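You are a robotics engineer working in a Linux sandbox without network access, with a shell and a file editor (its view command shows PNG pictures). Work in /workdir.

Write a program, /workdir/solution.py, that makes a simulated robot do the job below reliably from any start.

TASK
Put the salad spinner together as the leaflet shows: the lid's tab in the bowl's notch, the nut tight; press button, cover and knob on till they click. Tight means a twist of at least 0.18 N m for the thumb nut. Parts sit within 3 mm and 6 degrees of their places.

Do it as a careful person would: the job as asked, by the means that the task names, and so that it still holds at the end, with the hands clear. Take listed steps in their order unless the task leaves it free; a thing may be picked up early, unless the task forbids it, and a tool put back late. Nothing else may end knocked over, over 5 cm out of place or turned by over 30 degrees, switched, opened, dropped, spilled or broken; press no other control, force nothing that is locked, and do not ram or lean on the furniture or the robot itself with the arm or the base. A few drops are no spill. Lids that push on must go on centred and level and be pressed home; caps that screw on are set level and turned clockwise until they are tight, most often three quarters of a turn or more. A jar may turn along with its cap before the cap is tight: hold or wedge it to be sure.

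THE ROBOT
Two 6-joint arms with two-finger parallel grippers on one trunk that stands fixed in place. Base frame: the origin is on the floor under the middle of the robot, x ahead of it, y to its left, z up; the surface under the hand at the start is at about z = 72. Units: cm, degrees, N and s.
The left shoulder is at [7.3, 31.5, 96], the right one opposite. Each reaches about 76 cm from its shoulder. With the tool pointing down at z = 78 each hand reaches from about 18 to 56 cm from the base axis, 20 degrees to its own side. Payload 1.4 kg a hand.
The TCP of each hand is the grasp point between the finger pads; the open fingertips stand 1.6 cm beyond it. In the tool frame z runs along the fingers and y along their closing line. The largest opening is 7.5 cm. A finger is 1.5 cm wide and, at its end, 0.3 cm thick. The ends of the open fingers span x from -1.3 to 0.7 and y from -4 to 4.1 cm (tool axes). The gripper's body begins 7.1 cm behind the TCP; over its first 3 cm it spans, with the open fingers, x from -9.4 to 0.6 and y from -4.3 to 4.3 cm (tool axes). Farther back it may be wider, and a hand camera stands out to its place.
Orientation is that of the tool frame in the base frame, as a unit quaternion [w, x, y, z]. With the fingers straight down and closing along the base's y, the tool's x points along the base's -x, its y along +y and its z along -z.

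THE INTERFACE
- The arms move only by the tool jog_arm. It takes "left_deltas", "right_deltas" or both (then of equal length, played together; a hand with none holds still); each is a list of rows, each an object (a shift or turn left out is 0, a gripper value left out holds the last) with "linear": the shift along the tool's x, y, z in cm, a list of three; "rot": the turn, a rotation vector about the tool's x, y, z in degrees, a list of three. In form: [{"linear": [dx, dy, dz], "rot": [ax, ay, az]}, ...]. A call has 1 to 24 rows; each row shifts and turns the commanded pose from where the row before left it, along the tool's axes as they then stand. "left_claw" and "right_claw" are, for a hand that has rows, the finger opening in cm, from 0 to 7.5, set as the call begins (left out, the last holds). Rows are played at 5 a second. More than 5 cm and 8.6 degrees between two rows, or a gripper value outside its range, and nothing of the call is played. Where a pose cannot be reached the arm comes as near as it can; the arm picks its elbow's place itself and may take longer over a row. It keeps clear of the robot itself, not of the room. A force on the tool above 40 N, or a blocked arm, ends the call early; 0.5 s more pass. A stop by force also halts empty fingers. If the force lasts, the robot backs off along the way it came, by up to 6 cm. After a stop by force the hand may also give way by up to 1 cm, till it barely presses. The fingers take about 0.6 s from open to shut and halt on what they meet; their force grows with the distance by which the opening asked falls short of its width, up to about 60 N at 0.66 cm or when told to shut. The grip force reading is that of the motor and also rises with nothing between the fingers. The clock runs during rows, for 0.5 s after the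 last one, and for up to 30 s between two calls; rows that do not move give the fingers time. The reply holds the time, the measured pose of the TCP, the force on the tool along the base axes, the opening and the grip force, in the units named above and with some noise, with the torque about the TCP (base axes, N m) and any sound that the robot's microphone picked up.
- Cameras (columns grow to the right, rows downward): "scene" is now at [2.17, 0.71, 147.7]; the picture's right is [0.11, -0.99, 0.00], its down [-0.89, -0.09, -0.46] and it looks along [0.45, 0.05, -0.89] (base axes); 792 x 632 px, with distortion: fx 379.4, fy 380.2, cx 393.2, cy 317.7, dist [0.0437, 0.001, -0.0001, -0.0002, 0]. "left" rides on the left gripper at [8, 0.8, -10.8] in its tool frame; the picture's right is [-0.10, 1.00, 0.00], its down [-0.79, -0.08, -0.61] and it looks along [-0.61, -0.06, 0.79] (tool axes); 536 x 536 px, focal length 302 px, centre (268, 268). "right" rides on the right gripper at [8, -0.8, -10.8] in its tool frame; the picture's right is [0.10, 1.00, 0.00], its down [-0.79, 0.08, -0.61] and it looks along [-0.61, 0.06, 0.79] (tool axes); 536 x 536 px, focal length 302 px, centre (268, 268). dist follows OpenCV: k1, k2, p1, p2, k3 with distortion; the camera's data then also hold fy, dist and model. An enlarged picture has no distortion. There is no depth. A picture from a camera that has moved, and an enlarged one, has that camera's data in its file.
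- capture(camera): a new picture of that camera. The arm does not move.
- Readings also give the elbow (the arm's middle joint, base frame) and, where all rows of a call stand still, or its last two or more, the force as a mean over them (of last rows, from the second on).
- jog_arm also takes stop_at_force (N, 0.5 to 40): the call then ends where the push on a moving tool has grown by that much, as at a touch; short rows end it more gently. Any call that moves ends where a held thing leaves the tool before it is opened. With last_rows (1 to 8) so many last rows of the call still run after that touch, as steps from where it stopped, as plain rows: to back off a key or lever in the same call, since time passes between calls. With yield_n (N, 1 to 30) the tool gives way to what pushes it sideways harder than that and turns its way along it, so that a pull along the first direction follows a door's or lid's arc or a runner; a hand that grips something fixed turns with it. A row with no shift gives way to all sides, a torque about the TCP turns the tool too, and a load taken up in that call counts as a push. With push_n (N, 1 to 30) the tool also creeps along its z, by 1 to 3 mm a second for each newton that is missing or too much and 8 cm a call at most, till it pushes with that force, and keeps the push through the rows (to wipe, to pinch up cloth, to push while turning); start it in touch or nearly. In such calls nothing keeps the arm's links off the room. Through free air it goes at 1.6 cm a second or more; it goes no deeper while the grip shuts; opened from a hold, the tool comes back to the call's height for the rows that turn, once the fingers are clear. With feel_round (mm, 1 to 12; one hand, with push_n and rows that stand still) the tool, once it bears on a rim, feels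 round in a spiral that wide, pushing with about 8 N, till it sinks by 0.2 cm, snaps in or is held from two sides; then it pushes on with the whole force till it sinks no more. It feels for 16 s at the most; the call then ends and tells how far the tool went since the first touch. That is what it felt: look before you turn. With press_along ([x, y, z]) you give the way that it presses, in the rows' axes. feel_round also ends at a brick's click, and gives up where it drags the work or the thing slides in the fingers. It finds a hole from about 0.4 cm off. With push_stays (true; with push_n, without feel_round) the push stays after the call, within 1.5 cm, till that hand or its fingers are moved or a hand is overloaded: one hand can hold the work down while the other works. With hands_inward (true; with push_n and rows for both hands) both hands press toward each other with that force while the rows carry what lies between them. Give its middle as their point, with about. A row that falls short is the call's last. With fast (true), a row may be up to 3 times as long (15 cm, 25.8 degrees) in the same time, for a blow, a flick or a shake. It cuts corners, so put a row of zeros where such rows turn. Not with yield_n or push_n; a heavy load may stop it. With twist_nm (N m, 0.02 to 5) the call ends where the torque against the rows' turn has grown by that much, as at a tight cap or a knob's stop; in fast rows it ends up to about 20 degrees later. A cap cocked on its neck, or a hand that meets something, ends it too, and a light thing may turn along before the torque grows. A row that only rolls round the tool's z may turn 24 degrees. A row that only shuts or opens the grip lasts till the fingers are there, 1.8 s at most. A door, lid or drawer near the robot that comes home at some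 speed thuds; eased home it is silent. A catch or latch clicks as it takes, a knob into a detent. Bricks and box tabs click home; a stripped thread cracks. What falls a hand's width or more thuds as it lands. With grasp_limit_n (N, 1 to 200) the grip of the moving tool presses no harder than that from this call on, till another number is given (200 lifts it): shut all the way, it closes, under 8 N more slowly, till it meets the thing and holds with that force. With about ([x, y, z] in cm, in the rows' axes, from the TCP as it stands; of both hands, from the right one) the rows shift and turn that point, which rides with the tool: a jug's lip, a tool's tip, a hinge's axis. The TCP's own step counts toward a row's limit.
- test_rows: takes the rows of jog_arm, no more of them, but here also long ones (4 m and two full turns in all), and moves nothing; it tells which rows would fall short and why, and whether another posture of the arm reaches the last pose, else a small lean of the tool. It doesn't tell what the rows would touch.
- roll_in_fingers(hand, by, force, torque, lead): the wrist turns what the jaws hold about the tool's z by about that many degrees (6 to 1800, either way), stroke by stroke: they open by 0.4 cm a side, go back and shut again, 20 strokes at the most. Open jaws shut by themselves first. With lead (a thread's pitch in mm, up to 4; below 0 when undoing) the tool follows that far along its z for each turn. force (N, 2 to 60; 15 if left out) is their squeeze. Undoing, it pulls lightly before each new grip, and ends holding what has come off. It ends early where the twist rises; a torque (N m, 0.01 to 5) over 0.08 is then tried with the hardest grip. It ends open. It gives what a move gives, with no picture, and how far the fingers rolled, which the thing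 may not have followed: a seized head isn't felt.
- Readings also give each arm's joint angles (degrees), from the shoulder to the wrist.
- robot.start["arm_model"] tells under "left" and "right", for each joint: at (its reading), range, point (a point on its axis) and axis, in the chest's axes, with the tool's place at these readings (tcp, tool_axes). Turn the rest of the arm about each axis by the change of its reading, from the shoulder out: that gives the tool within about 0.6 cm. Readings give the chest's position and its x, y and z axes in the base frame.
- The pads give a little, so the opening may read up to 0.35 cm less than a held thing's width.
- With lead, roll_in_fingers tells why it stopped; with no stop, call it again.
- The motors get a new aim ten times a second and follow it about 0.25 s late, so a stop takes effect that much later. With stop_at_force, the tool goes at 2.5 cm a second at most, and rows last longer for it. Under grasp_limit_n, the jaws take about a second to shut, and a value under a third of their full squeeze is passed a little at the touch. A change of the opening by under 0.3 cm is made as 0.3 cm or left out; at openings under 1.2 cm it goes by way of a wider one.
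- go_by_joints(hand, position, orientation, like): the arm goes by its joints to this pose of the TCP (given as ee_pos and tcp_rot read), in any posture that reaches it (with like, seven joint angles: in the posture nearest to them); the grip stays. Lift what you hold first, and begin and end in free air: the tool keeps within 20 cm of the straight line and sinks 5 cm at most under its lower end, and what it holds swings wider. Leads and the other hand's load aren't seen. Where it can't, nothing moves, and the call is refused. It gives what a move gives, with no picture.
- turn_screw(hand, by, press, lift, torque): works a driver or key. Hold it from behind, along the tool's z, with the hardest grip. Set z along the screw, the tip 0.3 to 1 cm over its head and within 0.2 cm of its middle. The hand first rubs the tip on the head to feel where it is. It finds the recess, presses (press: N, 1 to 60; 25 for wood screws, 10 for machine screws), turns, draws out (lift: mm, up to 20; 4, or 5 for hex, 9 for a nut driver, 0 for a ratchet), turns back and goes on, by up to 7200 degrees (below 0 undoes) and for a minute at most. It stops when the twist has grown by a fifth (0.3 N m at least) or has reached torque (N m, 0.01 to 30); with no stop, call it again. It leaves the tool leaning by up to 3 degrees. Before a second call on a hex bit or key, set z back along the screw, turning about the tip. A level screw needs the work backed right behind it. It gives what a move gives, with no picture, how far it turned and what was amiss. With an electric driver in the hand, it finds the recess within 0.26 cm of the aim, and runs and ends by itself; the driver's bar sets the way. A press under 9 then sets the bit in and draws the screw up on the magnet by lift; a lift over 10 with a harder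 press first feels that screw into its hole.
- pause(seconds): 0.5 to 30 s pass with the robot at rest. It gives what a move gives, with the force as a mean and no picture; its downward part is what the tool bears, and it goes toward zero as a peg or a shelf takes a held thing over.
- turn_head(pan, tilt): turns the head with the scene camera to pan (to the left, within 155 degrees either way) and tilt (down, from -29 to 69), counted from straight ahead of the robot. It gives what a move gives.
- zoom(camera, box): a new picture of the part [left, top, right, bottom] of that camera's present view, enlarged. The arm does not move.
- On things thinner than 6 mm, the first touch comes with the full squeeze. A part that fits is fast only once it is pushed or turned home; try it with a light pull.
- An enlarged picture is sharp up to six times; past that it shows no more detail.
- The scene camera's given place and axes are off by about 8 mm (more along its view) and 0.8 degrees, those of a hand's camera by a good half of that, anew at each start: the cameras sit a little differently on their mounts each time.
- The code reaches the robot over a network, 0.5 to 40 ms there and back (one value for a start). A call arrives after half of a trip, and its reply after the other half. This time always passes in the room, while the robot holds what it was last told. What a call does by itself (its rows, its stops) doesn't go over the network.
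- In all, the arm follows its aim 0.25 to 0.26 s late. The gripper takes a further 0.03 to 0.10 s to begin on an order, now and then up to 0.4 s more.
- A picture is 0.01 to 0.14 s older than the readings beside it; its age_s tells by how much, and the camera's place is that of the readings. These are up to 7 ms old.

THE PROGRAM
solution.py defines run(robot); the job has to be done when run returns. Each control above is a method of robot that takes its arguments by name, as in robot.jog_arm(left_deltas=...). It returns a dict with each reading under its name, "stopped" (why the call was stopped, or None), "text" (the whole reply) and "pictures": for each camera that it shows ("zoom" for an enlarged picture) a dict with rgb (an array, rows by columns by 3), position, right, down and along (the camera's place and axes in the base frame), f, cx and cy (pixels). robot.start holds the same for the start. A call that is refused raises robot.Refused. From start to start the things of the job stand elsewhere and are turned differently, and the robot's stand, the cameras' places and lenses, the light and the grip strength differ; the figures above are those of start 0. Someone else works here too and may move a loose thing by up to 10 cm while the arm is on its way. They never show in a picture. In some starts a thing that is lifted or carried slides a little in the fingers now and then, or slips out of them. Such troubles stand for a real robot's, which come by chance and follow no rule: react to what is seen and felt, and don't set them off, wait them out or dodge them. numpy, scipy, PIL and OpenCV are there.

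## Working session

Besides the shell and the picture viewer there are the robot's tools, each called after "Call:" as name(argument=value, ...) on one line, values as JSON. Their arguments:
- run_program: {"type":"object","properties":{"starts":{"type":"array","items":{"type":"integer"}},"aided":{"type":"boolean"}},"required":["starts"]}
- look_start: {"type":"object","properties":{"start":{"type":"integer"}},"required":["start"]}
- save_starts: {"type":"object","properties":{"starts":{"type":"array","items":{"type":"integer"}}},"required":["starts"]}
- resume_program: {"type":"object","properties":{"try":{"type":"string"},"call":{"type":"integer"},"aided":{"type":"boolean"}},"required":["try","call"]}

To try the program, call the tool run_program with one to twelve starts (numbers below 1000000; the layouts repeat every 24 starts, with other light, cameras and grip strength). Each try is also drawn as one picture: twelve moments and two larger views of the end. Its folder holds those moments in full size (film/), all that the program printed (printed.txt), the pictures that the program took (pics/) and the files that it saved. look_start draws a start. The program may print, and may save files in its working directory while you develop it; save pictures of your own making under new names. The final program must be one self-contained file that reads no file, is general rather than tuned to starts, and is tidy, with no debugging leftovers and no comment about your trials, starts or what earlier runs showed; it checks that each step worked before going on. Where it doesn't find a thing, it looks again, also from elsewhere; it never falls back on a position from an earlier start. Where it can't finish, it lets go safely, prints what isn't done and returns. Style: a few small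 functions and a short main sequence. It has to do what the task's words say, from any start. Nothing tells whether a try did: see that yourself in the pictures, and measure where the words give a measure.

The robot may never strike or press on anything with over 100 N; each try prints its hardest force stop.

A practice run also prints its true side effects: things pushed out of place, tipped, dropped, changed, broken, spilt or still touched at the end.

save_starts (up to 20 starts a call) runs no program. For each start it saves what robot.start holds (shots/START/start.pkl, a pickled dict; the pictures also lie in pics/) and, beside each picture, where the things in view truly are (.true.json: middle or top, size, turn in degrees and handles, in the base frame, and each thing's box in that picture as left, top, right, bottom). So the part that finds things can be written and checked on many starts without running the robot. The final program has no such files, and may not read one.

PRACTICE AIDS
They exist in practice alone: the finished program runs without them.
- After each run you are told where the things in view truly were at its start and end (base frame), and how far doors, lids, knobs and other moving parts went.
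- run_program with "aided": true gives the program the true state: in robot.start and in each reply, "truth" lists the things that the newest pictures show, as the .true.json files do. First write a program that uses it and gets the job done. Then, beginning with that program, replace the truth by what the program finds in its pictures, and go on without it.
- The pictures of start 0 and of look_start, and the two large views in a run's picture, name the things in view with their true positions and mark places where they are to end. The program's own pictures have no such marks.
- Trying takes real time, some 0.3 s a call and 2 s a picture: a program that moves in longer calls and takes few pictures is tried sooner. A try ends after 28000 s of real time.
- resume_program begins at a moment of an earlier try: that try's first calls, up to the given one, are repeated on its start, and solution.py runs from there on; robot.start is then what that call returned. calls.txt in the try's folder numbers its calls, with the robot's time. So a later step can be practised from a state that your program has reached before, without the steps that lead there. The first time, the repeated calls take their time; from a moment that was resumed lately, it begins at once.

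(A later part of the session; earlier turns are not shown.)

```bash
cd /workdir && cat src/plan.py src/parts.py
```

```text
# ---------------------------------------------------------------- choosing how to take a part

def solids(things):
    """Each loft of the (shape, pose, wall) things as a box with round corners; with a wall, as a tube."""
    frames, sizes = [], []
    for shape, T, wall in things:
        for points in (piece.reshape(-1, 3) for piece in shape.lofts):
            middle, half = (points.max(0) + points.min(0)) / 2, np.ptp(points, axis=0) / 2
            corner = (half[:2].sum() - np.abs(points - middle)[:, :2].sum(1).max()) / (2 - np.sqrt(2))
            frames.append(inv(T @ pose(middle)))
            sizes.append([*half, min(corner, *half[:2]), wall or 99])
    return np.array(frames), np.array(sizes)


@functools.cache
def hand_points(opening):
    """Points on the hand, its wrist's motor and its camera's line of sight, each with the room it needs."""
    shares = np.r_[0:2:0.2, 2:3.01:0.125]
    rings = np.array([np.interp(shares, range(4), column) for column in FINGER.reshape(4, -1).T]).T.reshape(-1, 4, 3)
    one = np.concatenate([rings[:, a] + (rings[:, b] - rings[:, a]) * s for a, b in ((0, 1), (3, 2)) for s in np.linspace(0, 1, 4)])
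    one = np.c_[one + [0, opening / 2, 0], 0.1 + 0.1 * np.maximum(-one[:, 2], 0)]
    body = [[x, y, z, 1.5] for x in (-9.4, -6, -2.7, 0.6) for y in (-4.3, -1.5, 1.5, 4.3) for z in (-7.5, -11, -15)]
    camera = [[8.5, 0, -11.4, 3.1], [4, 0, -10.5, 2.0], *([8 * s, 0, -10.8 * s, 0.2] for s in (0.35, 0.5, 0.65, 0.8))]
    wrist = [[x - 4.4, y, -16.6, 4.0] for x, y in circle(6.3, 12)[3:10]]
    return np.concatenate([one, one * [1, -1, 1, 1], body, camera, wrist])


def room(T, hand, obstacles, floor):
    """How far the hand, in this pose, stays clear of the obstacles and of the floor."""
    points, need = apply(T, hand[:, :3]), hand[:, 3]
    frames, sizes = obstacles
    near = np.linalg.norm(frames[:, :3] @ T[:, 3], axis=1) < np.linalg.norm(sizes[:, :3], axis=1) + 24
    frames, sizes = frames[near], sizes[near, None]
    d = np.abs(points @ frames[:, :3, :3].transpose(0, 2, 1) + frames[:, None, :3, 3]) - sizes[..., :3]
    flat = d[..., :2] + sizes[..., 3:4]
    side = np.linalg.norm(np.maximum(flat, 0), axis=2) + np.minimum(flat.max(2), 0) - sizes[..., 3]
    side = np.maximum(side, -side - sizes[..., 4])
    distance = np.hypot(np.maximum(side, 0), np.maximum(d[..., 2], 0)) + np.minimum(np.maximum(side, d[..., 2]), 0)
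    ground = points[:, 2] - np.where(need > 1.4, BOARD, floor)
    return (np.minimum(distance.min(0, initial=99), ground) - need).min()


def awkwardness(arm, T):
    """What it costs to hold the tool in these poses; endless near the joints' limits."""
    q, slope = arm.joints(T), T[..., 2, 2]
    cost = (q[..., 4] / 45) ** 2 + (q[..., 5] / 65) ** 2 + (np.maximum(-30 - q[..., 2], 0) / 9) ** 2 + 9 * np.maximum(0.8 + slope, 0) ** 2
    return np.where(((q > LOW + 6) & (q < HIGH - 6)).all(-1) & (slope < -0.3), cost, np.inf)


def screening(T, eye, point):
    """What it costs that the wrist, in these tool poses, stands between the eye and the point."""
    wrist = T[..., :3, :3] @ [-4.4, 0, -14] + T[..., :3, 3]
    return (np.maximum(15 - np.linalg.norm(np.cross(wrist - eye, unit(point - eye)), axis=-1), 0) / 5) ** 2


def cheapest(costs, limit):
    """The indices of the costs under the limit, cheapest first."""
    under = np.nonzero(costs < limit)
    return np.transpose(under)[np.argsort(costs[under])]


def free_spots(view, part, others):
    """For either side and the middle, a place near the robot where the table looks bare and even."""
    spots, reach = [], part.shape.radius + 1.5
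    disc = np.concatenate([np.c_[circle(r, 30), np.zeros(30)] for r in np.linspace(0.3, reach, 8)])
    for wish in ((35, 25), (35, 0), (35, -25)):
        places = np.mgrid[-5:13:1.5, -13:13.1:1.5, :1].reshape(3, -1).T + [*wish, BOARD]
        colours = np.log(view.sample(view.project(places[:, None] + disc)[0]) + 10)
        colours -= 0.7 * colours.mean(2, keepdims=True)
        uneven = np.linalg.norm(colours - np.median(colours, axis=1, keepdims=True), axis=2).max(1)
        gaps = np.min([np.linalg.norm((places - apply(other.pose, other.shape.middle))[:, :2], axis=1) - other.shape.radius for other in others], axis=0)
        costs = 30 * np.maximum(uneven - 0.1, 0) + np.linalg.norm(places[:, :2] - wish, axis=1) / 8 + np.maximum(reach + 5 - gaps, 0) / 2
        spots.append((costs.min(), places[costs.argmin()]))
    return [spot for cost, spot in spots if cost < max(3, min(spots, key=first)[0] + 0.5)]


class Move:
    """A way to take a part from its start to a goal: to its seat if it goes home, else to a spot on the table."""

    def __init__(self, cost, arm, grip, width, start, goal, home):
        self.cost, self.arm, self.grip, self.width = cost, arm, grip, width
        self.start, self.goal, self.home = start, goal, home

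    def gripping(self):
        return max(self.width - 0.6, 0.1) < self.arm.opening < self.width + 0.6


class Planner:
    """Chooses the least awkward way to move a part, with room for the hand at both ends."""

    def __init__(self, arms, part, seats, obstacles, eye):
        self.arms, self.part, self.seats, self.obstacles = arms, part, np.array(seats), obstacles
        self.grips, self.widths, self.ranks = part.grips
        self.around, self.known = solids(obstacles), {}
        self.seating = 1.6 * self.holding(self.seats[:, None] @ self.grips)
        if part.name == 'basket':
            self.seating += screening(self.seats[:, None] @ self.grips, eye, apply(seats[0], part.shape.middle))

    def holding(self, poses):
        return np.array([awkwardness(arm, poses) for arm in self.arms])

    def squeeze(self, T, opening, things, floor):
        """What it costs that the hand has little room."""
        gap = room(T, hand_points(min(opening, 7.5)), things, floor)
        return np.inf if gap < 0 else 3 * max(0.15 - gap, 0)

    def taking(self, start):
        """The squeeze, by grip, of taking the part from this pose."""
        things = solids(self.obstacles + [(self.part.shape, start, None)] * (self.part.name != 'basket'))
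        on_edge = min(abs(tilt(start) - flat) for flat in (0, 180, *self.part.lying)) > 4
        floor = apply(start, self.part.shape.points)[:, 2].min() + 0.6 * on_edge
        return lambda k: self.squeeze(start @ self.grips[k], self.widths[k] + 1.4, things, floor)

    def leaving(self, a, k):
        """The cost of the best seat for this arm and grip, and that seat."""
        best = np.inf, None
        for s, in cheapest(self.seating[a, :, k], self.seating[a, :, k].min() + 1):
            T = rise(self.part.drop) @ self.seats[s] @ self.grips[k]
            key = (np.round(T, 2) + 0.0).tobytes(), self.widths[k]
                self.known[key] = 0 if self.part.name == 'basket' else self.squeeze(T, self.widths[k] + 0.7, self.around, TABLE)
            best = min(best, (self.seating[a, s, k] + self.known[key], self.seats[s]), key=first)
        return best

    def direct(self, start, limit=np.inf):
        """The best move from the start to a seat, or None if it would cost more than the limit."""
        costs, taking, best = self.holding(start @ self.grips) + self.ranks, self.taking(start), None
        bounds = costs + self.seating.min(1)
        for a, k in cheapest(bounds, limit):
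            if bounds[a, k] >= limit:
                break
            cost, seat = self.leaving(a, k)
            if cost + costs[a, k] < limit and (cost := cost + costs[a, k] + taking(k)) < limit:
                limit, best = cost, Move(cost, self.arms[a], self.grips[k], self.widths[k], start, seat, True)
        return best

    def detour(self, start, spots, limit):
        """The best move to one of the spots, counting what is left to do from there."""
        part, taking, best, seen = self.part, self.taking(start), None, set()
        costs = self.holding(start @ self.grips) + self.ranks
        for k in np.nonzero(costs.min(0) < limit)[0]:
            costs[:, k] += taking(k)
        usable = np.nonzero(costs.min(0) < limit)[0]
        hands = np.array([hand_pose(spot + 2 * UP, heading, lean) for spot in spots for heading in ROUND for lean in range(-50, 51, 10)])
        turns = hands[:, None, :3, :3] @ self.grips[usable, :3, :3].transpose(0, 2, 1)
        tilts = np.degrees(np.arccos(np.clip(turns[..., 2, 2], -1, 1)))
        rests = np.where((tilts < 45) | (part.name == 'crank'), 0, part.lying[0])
        slack = abs(tilts - np.where(rests, np.maximum(rests, 85), 0))
        toppling = np.where(slack < np.where(rests, 21, SWAY.get(part.name, 21)), np.minimum((slack / 14) ** 2, 0.5 + slack / 12), np.inf)
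        bounds = costs[:, None, usable] + self.holding(hands)[..., None] + 1.5 + toppling
        headings = np.degrees(np.where(rests, np.arctan2(turns[..., 1, 2], turns[..., 0, 2]), np.arctan2(turns[..., 1, 0], turns[..., 0, 0])))
        kinds = np.round(headings % np.where(rests, 360, part.period or 1) / 20)
        for a, h, u in cheapest(bounds, limit):
            kind, k = (*hands[h, :2, 3], rests[h, u], kinds[h, u]), usable[u]
            if bounds[a, h, u] >= limit or kind in seen:
                continue
            goal = resting(part, pose(R=turns[h, u]), *hands[h, :2, 3], BOARD)
            cost = bounds[a, h, u] + self.squeeze(goal @ self.grips[k], self.widths[k] + 1.2, self.around, BOARD)
            if cost < limit:
                seen.add(kind)
                settled = pose(R=rot(unit(np.cross(UP, goal[:3, 2])) * (rests[h, u] - tilts[h, u]))) @ goal
                later = self.direct(resting(part, settled, *hands[h, :2, 3], BOARD), min(limit - cost, 7))
                # With no way home from there, upright is best, and next to it lying with the top toward the robot.
                cost += later.cost if later else 7 + rests[h, u] / 60 * (2 + goal[0, 2])
            if cost < limit:
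                limit, best = cost, Move(cost, self.arms[a], self.grips[k], self.widths[k], start, goal, False)
        return best


TABLE, BOARD, THREAD = 72.0, 72.8, 0.75
# Windows of hue, saturation and brightness (as a multiple of the picture's median).
COLOURS = {'white': ((-99, 199), (-1, 55), (1.12, 9)), 'black': ((-99, 199), (-1, 100), (0, 0.58)),
           'green': ((35, 68), (100, 999), (0.3, 9)), 'yellow': ((17.5, 30), (165, 999), (0.4, 9)),
           'orange': ((7, 16.5), (172, 999), (0.5, 9)), 'red': ((-8, 6), (140, 999), (0.4, 9))}
SPOKES = {'drive plate': 8, 'small gear': 12, 'large gear': 24}
# Turns after which a part looks nearly, but not quite, the same.
TWINS = {'drive plate': (0, 45), 'lid': (0, -8, 8), 'small gear': (0, 30, 60), 'large gear': range(0, 90, 15), 'cover': (0, 180)}
# Tilts from which the squat parts right themselves when let go.
SWAY = {'bush': 36, 'small gear': 38, 'large gear': 42, 'crank': 70, 'nut': 36}
ROUND = range(0, 360, 15)


class Part:
    """What is known of a part.

    blob: core radius, outer radius and height of its patch of colour; period: the turn that leaves it unchanged (0 if round);
    leaning, lying: the tilts at which it may be found on an edge or on its side;
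    holds: (point where the fingertips may cross it, headings of the hand, width), best first;
    mate, seat: the part that carries it, and its origin in that part's frame;
    gates: heights over the seat where it must be centred, and how well;
    drop: how far over the seat it may be let go."""

    def __init__(self, name, colour=None, blob=None, period=0, leaning=(), lying=(), holds=(), mate=None, seat=None, gates=(), drop=0.1, play=0):
        self.name, self.shape, self.colour, self.blob = name, SHAPES[name], colour, blob
        self.period, self.leaning, self.lying = period, leaning, lying
        self.mate, self.seat, self.gates, self.drop, self.play = mate, seat, gates, drop, play
        self.big = self.shape.radius > 6
        self.pose, self.placed, self.fast, self.tight = None, False, False, False
        grips = [(pose(point) @ hand_pose((0, 0, 0), heading, lean) @ pose(UP * np.interp(abs(lean), (45, 65, 115, 135), (0, 0.55, 0.55, 0.1)) - TIP),
                  width, 0.6 * rank) for rank, (points, headings, width) in enumerate(holds)
                 for point, heading in zip(np.broadcast_to(points, (len(headings), 3)), headings) for lean in range(-180, 180, 5)]
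        if name == 'knob':
            grips += [(pose(self.shape.middle) @ turn(z=spin) @ turn(x=side) @ hand_pose((0, 0, 1), 0, 0), 3.3, 0.6)
                      for spin in range(0, 360, 10) for side in (90, -90)]
        self.grips = [np.array(column) for column in zip(*grips)]

    def attitudes(self):
        """The ways it may be turned as it lies about."""
        spins = np.arange(3) * 120 / SPOKES[self.name] if self.name in SPOKES else np.arange(0, self.period or 1, 15)
        flat = [turn(y=angle) @ turn(z=spin) for angle in ([0] if self.big else [0, 180]) for spin in spins]
        leaning = [turn(z=a) @ turn(y=angle) @ turn(z=spin - a) for angle in self.leaning
                   for a in range(0, 360, 60 if angle < 25 else 30) for spin in spins]
        lying = [turn(z=a) @ turn(y=angle) @ turn(z=spin) for angle in self.lying
                 for a in range(0, 360, 30) for spin in (spins if self.period < 360 else (0, 90, 180, 270))]
        return flat + leaning + lying

    def shun(self, grip):
        """Make grips like this one, which went wrong, a worse choice."""
        grips, _, ranks = self.grips
        ranks += 0.7 * ((grips[:, :3, :3] * grip[:3, :3]).sum((1, 2)) > 2.85)

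    def odds(self, T):
        """Parts mostly stand upright."""
        return 1.0 if tilt(T) < 4 or self.name == 'knob' else 0.85 if self.name == 'crank' and tilt(T) > 40 else 0.96


def make_parts():
    """The parts in the leaflet's order."""
    rim = [[apply(turn(z=a), (0, y, z)) for a in ROUND for y in (8.22, -8.22)] for z in (6.45, 6.7)]
    parts = [
        Part('bowl'),
        Part('basket', 'green', (7.0, 15.0, 4.0), holds=[(points, np.repeat(ROUND, 2), 0.46) for points in rim],
             mate='bowl', seat=(0, 0, 0.9), gates=[(9.0, 0.5), (1.9, 0.15)], drop=1.3),
        Part('drive plate', 'white', (7.0, 13.0, 1.7), 90,
             holds=[((0, 0, 1.0), ROUND, 1.54), ((0, 0, 1.7), ROUND, 1.54), ((0, 0, 2.9), ROUND, 0.8)],
             mate='bowl', seat=(0, 0, 8.72), gates=[(2.3, 0.25), (0.8, 0.12)], drop=0.2, play=1),
        Part('lid', 'white', (8.0, 14.0, 1.8), 360,
             holds=[((*AXLE, 2.0), ROUND, 0.76), ((*AXLE, 3.2), ROUND, 0.76), ((*BOSS, 0.5), ROUND, 3.0)],
             mate='bowl', seat=(0, 0, 10.29), gates=[(3.0, 0.25), (0.7, 0.1)], drop=0.03, play=1),
        Part('bush', 'black', (1.7, 3.5, 1.2), 0, (20, 40), (90,), [((0, 0, 0.7), ROUND, 3.2), ((0, 0, 0.95), ROUND, 3.2)],
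             mate='lid', seat=(0, 0, -0.6), gates=[(3.05, 0.12), (1.65, 0.1)], drop=0.3),
        Part('small gear', 'yellow', (1.3, 3.0, 1.2), 90, (20, 38), (113, 90, 70),
             [((0, 0, 0.42), ROUND, 2.6), ((0, 0, 0.6), ROUND, 2.6), ((0, 0, 1.15), ROUND, 1.76)],
             mate='drive plate', seat=(0, 0, 2.45), gates=[(1.55, 0.04)], drop=0.3, play=10),
        Part('large gear', 'orange', (2.5, 5.0, 1.5), 90, (17,), (120,),
             [((0, 0, 1.4), ROUND, 2.04), ((0, 0, 1.9), ROUND, 2.04), ((0, 0, 0.45), ROUND, 4.85)],
             mate='lid', seat=(*AXLE, 0.85), gates=[(4.63, 0.06), (1.1, 0.1)], drop=0.2, play=3),
        Part('button', 'red', (1.6, 3.5, 1.6), 0, (30, 100), (73,), [((0, 0, 1.85), ROUND, 2.8)],
             mate='lid', seat=(*BOSS, 0.02), gates=[(1.38, 0.1)], drop=0.3),
        Part('cover', 'green', (4.0, 8.0, 2.5), 360, (9,), (90,), [((0, 0, 1.5), (0, 180), 5.8), ((0, 0, 2.1), (0, 180), 5.8)],
             mate='lid', seat=(AXLE[0] - 1.41, 0, 0), gates=[(5.5, 0.4), (2.6, 0.2), (1.75, 0.1), (0.6, 0.06)], drop=0.05, play=0.3),
        Part('crank', 'white', (2.2, 6.0, 1.2), 360, (18,), (90, 163), [((*PIN, 1.2), ROUND, 0.8), ((*PIN, 1.5), ROUND, 0.8), ((0.6, 0, 0.45), (0, 180), 2.8)],
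             mate='large gear', seat=(0, 0, 2.6), gates=[(2.05, 0.15), (0.9, 0.04)], drop=0.05, play=6),
        Part('nut', 'black', (1.5, 3.5, 1.2), 0, (18, 35), (90,), [((0, 0, 0.45), ROUND, 2.6), ((0, 0, 0.7), ROUND, 2.6)],
             mate='lid', seat=(*AXLE, 4.37 + THREAD), gates=[(0.4, 0.06)], drop=0.05),
        Part('knob', 'green', (1.6, 3.8, 1.7), 0, (60, 110), (86,), [((0, 0, 1.2), ROUND, 2.4), ((0, 0, 1.8), ROUND, 2.4)],
             mate='crank', seat=(*PIN, 0.9), gates=[(1.7, 0.08)], drop=0.6)]
    return {part.name: part for part in parts}
```

```bash
cd /workdir && cat src/arm.py src/kin.py
```

```text
# ---------------------------------------------------------------- cameras and arms

class Mishap(Exception):
    """A step went wrong and may be tried again."""


class Camera:
    def __init__(self, robot, name, picture):
        self.robot, self.name = robot, name
        self.f, self.centre = picture['f'], np.array([picture['cx'], picture['cy']])
        self.size = np.array(picture['rgb'].shape[1::-1])

    def look(self, place, points, margin):
        """The view from this pose, enlarged on the points with a margin in cm."""
        points = np.reshape(apply(inv(place), points), (-1, 3))
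        depth = np.maximum(points[:, 2:], 3)
        uv, pad = points[:, :2] / depth * self.f + self.centre, margin * self.f / depth
        low, high = np.clip((uv - pad).min(0), 0, self.size), np.clip((uv + pad).max(0), 0, self.size)
        half = self.size * np.clip(((high - low) / self.size).max(), 1 / 6, 0.99) / 2
        middle = np.clip((low + high) / 2, half, self.size - half)
        box = [int(round(v)) for v in np.r_[middle - half, middle + half]]
        return View(self.robot.zoom(camera=self.name, box=box)['pictures']['zoom'], place)


class Head:
    """The scene camera, turned to the table once and for all. Its frame, made level, is the world's."""

    def __init__(self, robot):
        robot.turn_head(pan=0, tilt=57)
        picture = robot.capture(camera='scene')['pictures']['scene']
        self.camera, self.pose = Camera(robot, 'scene', picture), camera_pose(picture)

    def look(self, points, margin):
        return self.camera.look(self.pose, points, margin)


class Arm:
    """One arm. It learns how its joints' readings are off, and by how much friction leaves them behind their aims."""
    JERK = np.array([0.25, 0.15, 0.3, 0.15, 0.12, 0.12])
    DOUBT = np.diag(np.square([1.5, 1.0, 1.5, 3.0, 2.5, 2.0, 1.5, 1.5, 0.6]))
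    STIFFNESS = np.array([80.0, 80.0, 80.0, 10.0, 10.0, 10.0])
    SUBSETS = [np.array([(k >> j) & 1 for j in range(6)], bool) for k in range(1, 64)]

    def __init__(self, robot, side):
        self.robot, self.side, self.name = robot, side, side + ' arm'
        self.camera = Camera(robot, side, robot.start['pictures'][side])
        self.offsets, self.doubt, self.shim, self.learnt = np.zeros(9), self.DOUBT, np.eye(4), np.zeros((2, 6))
        self.move, self.load, self.held, self.clarity, self.clicked = None, None, None, 0.0, False
        self.shut = self.parked = False
        self.read(robot.start)
        self.aim = self.pose
        self.lens = inv(self.pose) @ camera_pose(robot.start['pictures'][side])

    # ------------------------------------------------------------ where it is

    def place(self, q):
        return self.shim @ pose(self.offsets[6:]) @ forward(self.side, q + self.offsets[:6])

    def joints(self, T):
        return inverse(self.side, pose(-self.offsets[6:]) @ inv(self.shim) @ T) - self.offsets[:6]

    def within(self, T, elbow):
        """The pose, drawn in toward the shoulder till the elbow is bent this far."""
        inward = unit(np.r_[[6, 30 * SIDE[self.side]] - T[:2, 3], 0])
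        poses = np.array([pose(way * inward) @ T for way in np.arange(0, 20, 0.5)])
        return poses[np.argmax(self.joints(poses)[:, 2] >= elbow)]

    def radial(self):
        """Turns the arm's axes (outward, sideways, up) into those of the base."""
        return rot([0, 0, self.q[0]])

    def jacobian(self, point=(0, 0, 0), q=None):
        """Shift of a tool point, and turn, per degree of each joint, in the arm's axes."""
        q = self.q if q is None else q
        slopes = np.array([twist(self.place(q), self.place(q + 0.1 * e), point) * 10 for e in np.eye(6)])
        return (slopes.reshape(6, 2, 3) @ rot([0, 0, q[0]])).reshape(6, 6).T

    def error(self, target, point=(0, 0, 0)):
        """The way to the target for a tool point, in the arm's axes."""
        return (twist(self.pose, target, point).reshape(2, 3) @ self.radial()).ravel()

    def read(self, reply):
        """The joint angles are rounded; the reading of the tool's position refines them."""
        a, s = reply[self.side + '_joint angles'], SIDE[self.side]
        q = np.array([-s * a[0], a[1], a[3] - 90, a[4] - 90, s * (a[5] - 90), s * a[6]])
        p = forward(self.side, q)[:3, 3]
        J = np.array([forward(self.side, q + 0.1 * e)[:3, 3] - p for e in np.eye(6)]).T * 10
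        self.q = q + J.T @ np.linalg.solve(J @ J.T + 0.1 * np.eye(3), reply[self.side + '_ee_pos'] - p)
        self.pose = self.place(self.q)
        self.opening, self.torque = reply[self.side + '_grip_width'], reply[self.side + '_moment'][2]
        self.clicked |= 'snap' in reply.get('heard', '')

    def learn(self, seen, known):
        """Correct the offsets from a thing of known pose as the hand camera shows it; its turn about the upright is left out."""
        relative = inv(self.pose) @ seen
        self.unpin()
        seen = self.pose @ relative
        J = np.c_[np.kron(np.eye(2), self.radial()) @ self.jacobian(relative[:3, 3]), np.eye(6)[:, :3]][:5]
        error = np.r_[known[:3, 3] - seen[:3, 3], np.degrees(np.cross(seen[:3, 2], known[:3, 2]))[:2]]
        self.doubt = self.doubt + np.diag(np.square([0.15] * 6 + [0.05] * 3))
        gain = self.doubt @ J.T @ np.linalg.inv(J @ self.doubt @ J.T + np.diag(np.square([0.1, 0.1, 0.1, 0.2, 0.2])))
        self.offsets += gain @ error
        self.doubt -= gain @ J @ self.doubt
        self.pose = self.place(self.q)
        self.pin(self.pose @ relative, known @ turn(z=yaw_of(inv(known) @ self.pose @ relative)))
        dbg('   learn', self.side, 'error', error, 'offsets', self.offsets)

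    def pin(self, seen, known):
        """Shift the arm's idea of its pose so that, hereabouts, what it sees agrees with what is known."""
        self.shim = known @ inv(seen) @ self.shim
        self.pose = self.place(self.q)

    def unpin(self):
        self.pin(self.shim, np.eye(4))

    def look(self, points, margin):
        return self.camera.look(self.pose @ self.lens, points, margin)

    def blocker(self, margin=0.08):
        return Hand(self.opening, margin), self.pose

    # ------------------------------------------------------------ orders to the motors

    def finish(self, reply):
        self.read(reply)
        self.parked = False
        dbg_reply(self, reply)
        if reply['stopped']:
            self.aim = forward(self.side, self.q)
            raise Mishap('the %s %s' % (self.name, reply['stopped']))

    def send(self, q):
        """Aim the joints at these angles in one hop."""
        q, s = np.clip(q, LOW, HIGH), SIDE[self.side]
        T = forward(self.side, q)
        try:
            reply = self.robot.go_by_joints(hand=self.side, position=T[:3, 3].tolist(),
                                            orientation=np.roll(Rotation.from_matrix(T[:3, :3]).as_quat(), 1).tolist(),
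                                            like=np.array([-s * q[0], q[1], 0, q[2] + 90, q[3] + 90, s * q[4] + 90, s * q[5]]).tolist())
        except self.robot.Refused:
            dbg('   REFUSED', q)
            return self.play([q])
        self.aim = T
        self.finish(reply)

    def play(self, aims, **stops):
        """Pass smoothly through the joint aims."""
        rows = []
        for q in aims:
            T = forward(self.side, q)
            step = inv(self.aim) @ T
            shift, spin = step[:3, 3], rotvec(step)
            n = int(max(np.linalg.norm(shift) / 4.5, np.linalg.norm(spin) / 8)) + 1
            rows += [{'linear': (rot(-spin * k / n) @ shift / n).tolist(), 'rot': (spin / n).tolist()} for k in range(n)]
            self.aim = T
        for k in range(0, len(rows), 24):
            self.finish(self.robot.jog_arm(**{self.side + '_deltas': rows[k:k + 24]}, **stops))

    def grip(self, opening, force=40):
        orders = {self.side + '_deltas': [{'linear': [0, 0, 0]}] * (4 if opening else 7), self.side + '_claw': float(min(opening, 7.5))}
        self.shut = not opening
        self.finish(self.robot.jog_arm(grasp_limit_n=force, **orders))

    # ------------------------------------------------------------ moving against friction

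    def lags(self, q=None):
        """How far rising and falling joints stay behind their aims."""
        shoulder = max((self.q if q is None else q)[1], 0)
        return self.learnt + [[0.3, 0.55 + 0.02 * shoulder, 0.85, 1.1, 0.9, 0.8], [-0.3, -0.95 - 0.027 * shoulder, -1.15, -1.15, -0.9, -0.8]]

    def lead(self, motion, q=None):
        """The lag to expect in joints that move by this much; a joint at rest is aimed at mid-play."""
        rising, falling = self.lags(q)
        return (rising + falling) / 2 + np.clip(motion / 0.03, -1, 1) * (rising - falling) / 2

    def note_lag(self, aim, motion, went):
        """Learn from where the joints came to rest: one that did not stir needs more."""
        stuck = went * np.sign(motion) < 0.04
        for way, known, learnt in zip((1, -1), self.lags(), self.learnt):
            excess = aim - self.q - known
            learnt += np.where(stuck, way * np.clip(way * excess + 0.06, 0.06, 0.3), np.clip(0.5 * excess, -0.6, 0.6)) * (way * motion > 0.02)
        self.learnt = np.clip(self.learnt, -1.5, 1.5)

    def relax(self):
        self.send(self.q + self.lead(np.zeros(6)))

    def step(self, motion, free=True):
        """Move the joints by a little. Their lag is learnt only in free air."""
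        before, aim = self.q, self.q + motion + self.lead(motion)
        self.send(aim)
        if free:
            self.note_lag(aim, motion, self.q - before)
        dbg('      step', motion, 'went', self.q - before, 'lag', aim - self.q, level=2)

    def nudge(self, target, tolerance, point=(0, 0, 0), free=True):
        """One step toward the target by the steadiest joints that will do, with the elbow kept bent. Gives whether any was worth while."""
        error, J = self.error(target, point) / tolerance, self.jacobian(point) / np.reshape(tolerance, (6, 1))
        choices = []
        for use in self.SUBSETS:
            motion = np.zeros(6)
            motion[use] = np.linalg.solve(J[:, use].T @ J[:, use] + 0.02 * np.eye(use.sum()), J[:, use].T @ error)
            if not use[2] or self.q[2] + motion[2] > min(self.q[2], -58):
                choices.append((np.sum((J @ motion - error) ** 2) + np.sum((J * self.JERK * use) ** 2), motion))
        cost, motion = min(choices, key=first)
        if cost < error @ error - 0.3:
            self.step(motion, free)
        return cost < error @ error - 0.3

    def settle(self, target, tolerance, point=(0, 0, 0), tries=6):
        """Bring a tool point within the tolerance (arm's axes) of the target."""
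        for _ in range(tries):
            if np.any(np.abs(self.error(target, point)) > tolerance):
                self.nudge(target, tolerance, point)

    def slide(self, target, point=(0, 0, 0), free=True):
        """To the target along a straight line, piece by piece."""
        start, way = self.pose, twist(self.pose, target, point)
        n = int(np.linalg.norm(way[:3]) / 1.5) + 1
        for k in range(1, n + 1):
            self.nudge(nudged(start, way * k / n, apply(start, point)), (0.1, 0.1, 0.2, 1.5, 1.5, 1.5), point, free)

    def touch_down(self, target):
        """Straight down toward the target, till something bears the load."""
        reach = 0.6
        while reach < 1.3 and self.pose[2, 3] > target[2, 3]:
            height = self.pose[2, 3]
            self.nudge(rise(height - reach - target[2, 3]) @ target, (0.2, 0.2, 0.1, 2, 2, 2), free=False)
            reach = 0.6 if height - self.pose[2, 3] > 0.25 else reach + 0.4

    def lifted(self, q, point, height, outward=0.0):
        """The joint angles that raise a tool point by the shoulder and the wrist's pitch alone."""
        goal = apply(self.place(q), point) + rot([0, 0, q[0]]) @ [outward, 0, height]
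        for _ in range(3):
            way = (goal - apply(self.place(q), point)) @ rot([0, 0, q[0]])
            q = q + np.eye(6)[:, [1, 3]] @ np.linalg.solve(self.jacobian(point, q)[np.ix_([0, 2], [1, 3])], way[[0, 2]])
        return q

    def peck(self, gap, depth, point, sweep=True):
        """Down by the shoulder alone, whose arc is sure. If held up past the gap, sweep outward."""
        start, aim = apply(self.pose, point)[2], self.q + self.lead(np.eye(6)[1])
        rising, falling = self.lags()
        aim[1] += 0.5 * gap
        for _ in range(7):
            aim[1] += 0.3
            self.send(aim)
            sunk = start - apply(self.pose, point)[2]
            dbg('      peck', sunk, 'lag', aim - self.q, level=2)
            if sunk > depth:
                break
            if sweep and sunk > gap - 0.15 and aim[1] - self.q[1] > rising[1] + 0.45:
                aim[3] = min(aim[3], self.q[3] + falling[3]) - 0.25

    def bearing(self, q, force, point, motion=None):
        """The aim so far past these joint angles that a tool point bears down with the force."""
        torques = -self.jacobian(point, q)[2] * np.degrees(0.01) * force
        lead = self.lead(torques * [0, 1, 1, 1, 0, 0] if motion is None else motion, q)
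        return q + lead + np.degrees(torques / self.STIFFNESS)

    def screw(self, path, torque, helper):
        """Follow the path, bearing down lightly: smoothly till the twist grows, then step by step. Gives whether it reached the torque.

        A stop slackens both arms, so the helping one gets its aim anew."""
        aims = [self.bearing(q, 6, TIP, motion / 10) for q, motion in zip(path, np.gradient(path, axis=0))]
        self.send(aims[0])
        try:
            self.play(aims[1:], twist_nm=0.15)
        except Mishap:
            helper.send(inverse(helper.side, helper.aim))
            for aim in aims[np.abs(path - self.q)[:, 5].argmin():]:
                self.send(aim)
                dbg('     turn', self.q[5], self.opening, 'M', self.torque)
                if self.torque > torque:
                    break
        return self.torque > torque

    def arc(self, centre):
        """The joint angles that take the leaning hand clockwise about its fingertips, in small even steps, on its own side."""
        path = self.joints(np.array([hand_pose(centre, heading, 45) @ pose(-TIP) for heading in np.arange(90, -12, -0.5)]))
        path = path[((path > STEADY + 10) & (path < HIGH - 10)).all(1)]
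        if len(path) < 40:
            raise Mishap('it is out of reach')
        length = np.cumsum(np.abs(np.diff(path, axis=0, prepend=path[:1]) / [4, 4, 2.4, 4, 4, 4]).max(1))
        return path[np.unique(length.astype(int), return_index=True)[1]]

    def go(self, *targets):
        """Through the poses in turn, by joint steps of some 3 cm."""
        q, aims, motion = self.q, [], np.zeros(6)
        for T in targets:
            goal = np.clip(self.joints(T), LOW, HIGH)
            way = twist(self.place(q), self.place(goal))
            length = max(np.linalg.norm(way[:3]), np.linalg.norm(way[3:]) / 2.2)
            if length > 0.05:
                n, motion = int(length / 3) + 2, goal - q
                shares = (1 - np.cos(np.arange(1, n + 1) * np.pi / n)) / 4 + np.arange(1, n + 1) / n / 2
                aims += [q + motion * share + self.lead(motion, q + motion * share) for share in shares]
                q = goal
        if aims:
            self.play(aims[:-1])
            self.send(aims[-1])
            self.learnt = self.learnt * 0.5
            motion = motion * (np.abs(motion) > 1.5)
            self.note_lag(aims[-1], motion, motion)
import functools

import cv2
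import numpy as np
from scipy.spatial.transform import Rotation

UP = np.array([0.0, 0.0, 1.0])
SIDE = {'left': 1.0, 'right': -1.0}
LOW = np.array([-140.0, -85.0, -72.0, -175.0, -85.0, -115.0])
HIGH = np.array([140.0, 115.0, 82.0, -5.0, 85.0, 115.0])
STEADY = np.array([-140.0, -85.0, -50.0, -175.0, -85.0, -115.0])
FLIP = np.diag([-1.0, 1.0, -1.0])


def unit(v):
    v = np.asarray(v, float)
    return v / np.maximum(np.linalg.norm(v, axis=-1, keepdims=True), 1e-12)


def rot(degrees):
    """Rotation matrix of a rotation vector in degrees."""
    return cv2.Rodrigues(np.radians(np.asarray(degrees, float)))[0]


def rotvec(R):
    return np.degrees(Rotation.from_matrix(R[:3, :3]).as_rotvec())


def pose(p=(0, 0, 0), R=None):
    T = np.eye(4)
    T[:3, 3] = p
    if R is not None:
        T[:3, :3] = R
    return T


def turn(x=0.0, y=0.0, z=0.0):
    return pose(R=rot([x, y, z]))


def inv(T):
    return pose(-T[:3, :3].T @ T[:3, 3], T[:3, :3].T)


def apply(T, points):
    return np.asarray(points, float) @ T[:3, :3].T + T[:3, 3]


def wrap(angle, period=360.0):
    return (angle + period / 2) % period - period / 2


def forward(side, q):
    """Tool pose for the joint angles (yaw, shoulder, elbow, pitch, swing, roll)."""
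    T = pose([6, 30 * SIDE[side], 96]) @ turn(z=q[0]) @ pose([2, 0, 0]) @ turn(y=q[1])
    T = T @ pose([0, 0, 26.4]) @ turn(y=q[2]) @ pose([24.5, 0, 6]) @ turn(y=q[3])
    return T @ pose([0, 0, -7.4]) @ turn(x=q[4]) @ turn(z=q[5]) @ pose([-4.4, 0, -16.63], FLIP)


def inverse(side, T):
    """Joint angles for a tool pose, or for many; beyond reach the elbow comes out past its limit."""
    R = T[..., :3, :3] @ FLIP
    x, y, z = np.moveaxis(T[..., :3, 3] + R @ [4.4, 0, 16.63] - [6, 30 * SIDE[side], 96], -1, 0)
    yaw = np.arctan2(y, x)
    c, s = np.cos(yaw)[..., None], np.sin(yaw)[..., None]
    ahead, across = c * R[..., 0, :] + s * R[..., 1, :], c * R[..., 1, :] - s * R[..., 0, :]
    pitch = np.arctan2(ahead[..., 2], R[..., 2, 2])
    swing, roll = np.arcsin(np.clip(-across[..., 2], -1, 1)), np.arctan2(across[..., 0], across[..., 1])
    r, h = np.hypot(x, y) - 2 + 7.4 * np.sin(pitch), z + 7.4 * np.cos(pitch)
    fore = np.hypot(24.5, 6)
    bend = np.arccos(np.clip((r * r + h * h - 26.4 ** 2 - fore ** 2) / (2 * 26.4 * fore), -1, 1))
    shoulder = np.arctan2(r, h) - np.arctan2(fore * np.sin(bend), 26.4 + fore * np.cos(bend))
    elbow = bend - np.arctan2(24.5, 6)
    return np.degrees(np.stack([yaw, shoulder, elbow, pitch - shoulder - elbow, swing, roll], -1))


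def hand_pose(p, heading, lean):
    """Tool pose whose fingers lean from straight down toward the heading."""
    return pose(p, rot([0, 0, heading]) @ rot([0, -lean, 0]) @ FLIP)


def rise(height):
    return pose([0, 0, height])


def twist(A, B, point=(0, 0, 0)):
    """Shift of a point, and turn, in base axes, that take pose A to pose B."""
    return np.r_[apply(B, point) - apply(A, point), rotvec(B[:3, :3] @ A[:3, :3].T)]


def tilt(T):
    return np.degrees(np.arccos(np.clip(T[2, 2], -1, 1)))


def yaw_of(T):
    return np.degrees(np.arctan2(T[1, 0] - T[0, 1], T[0, 0] + T[1, 1]))


def first(item):
    return item[0]
```

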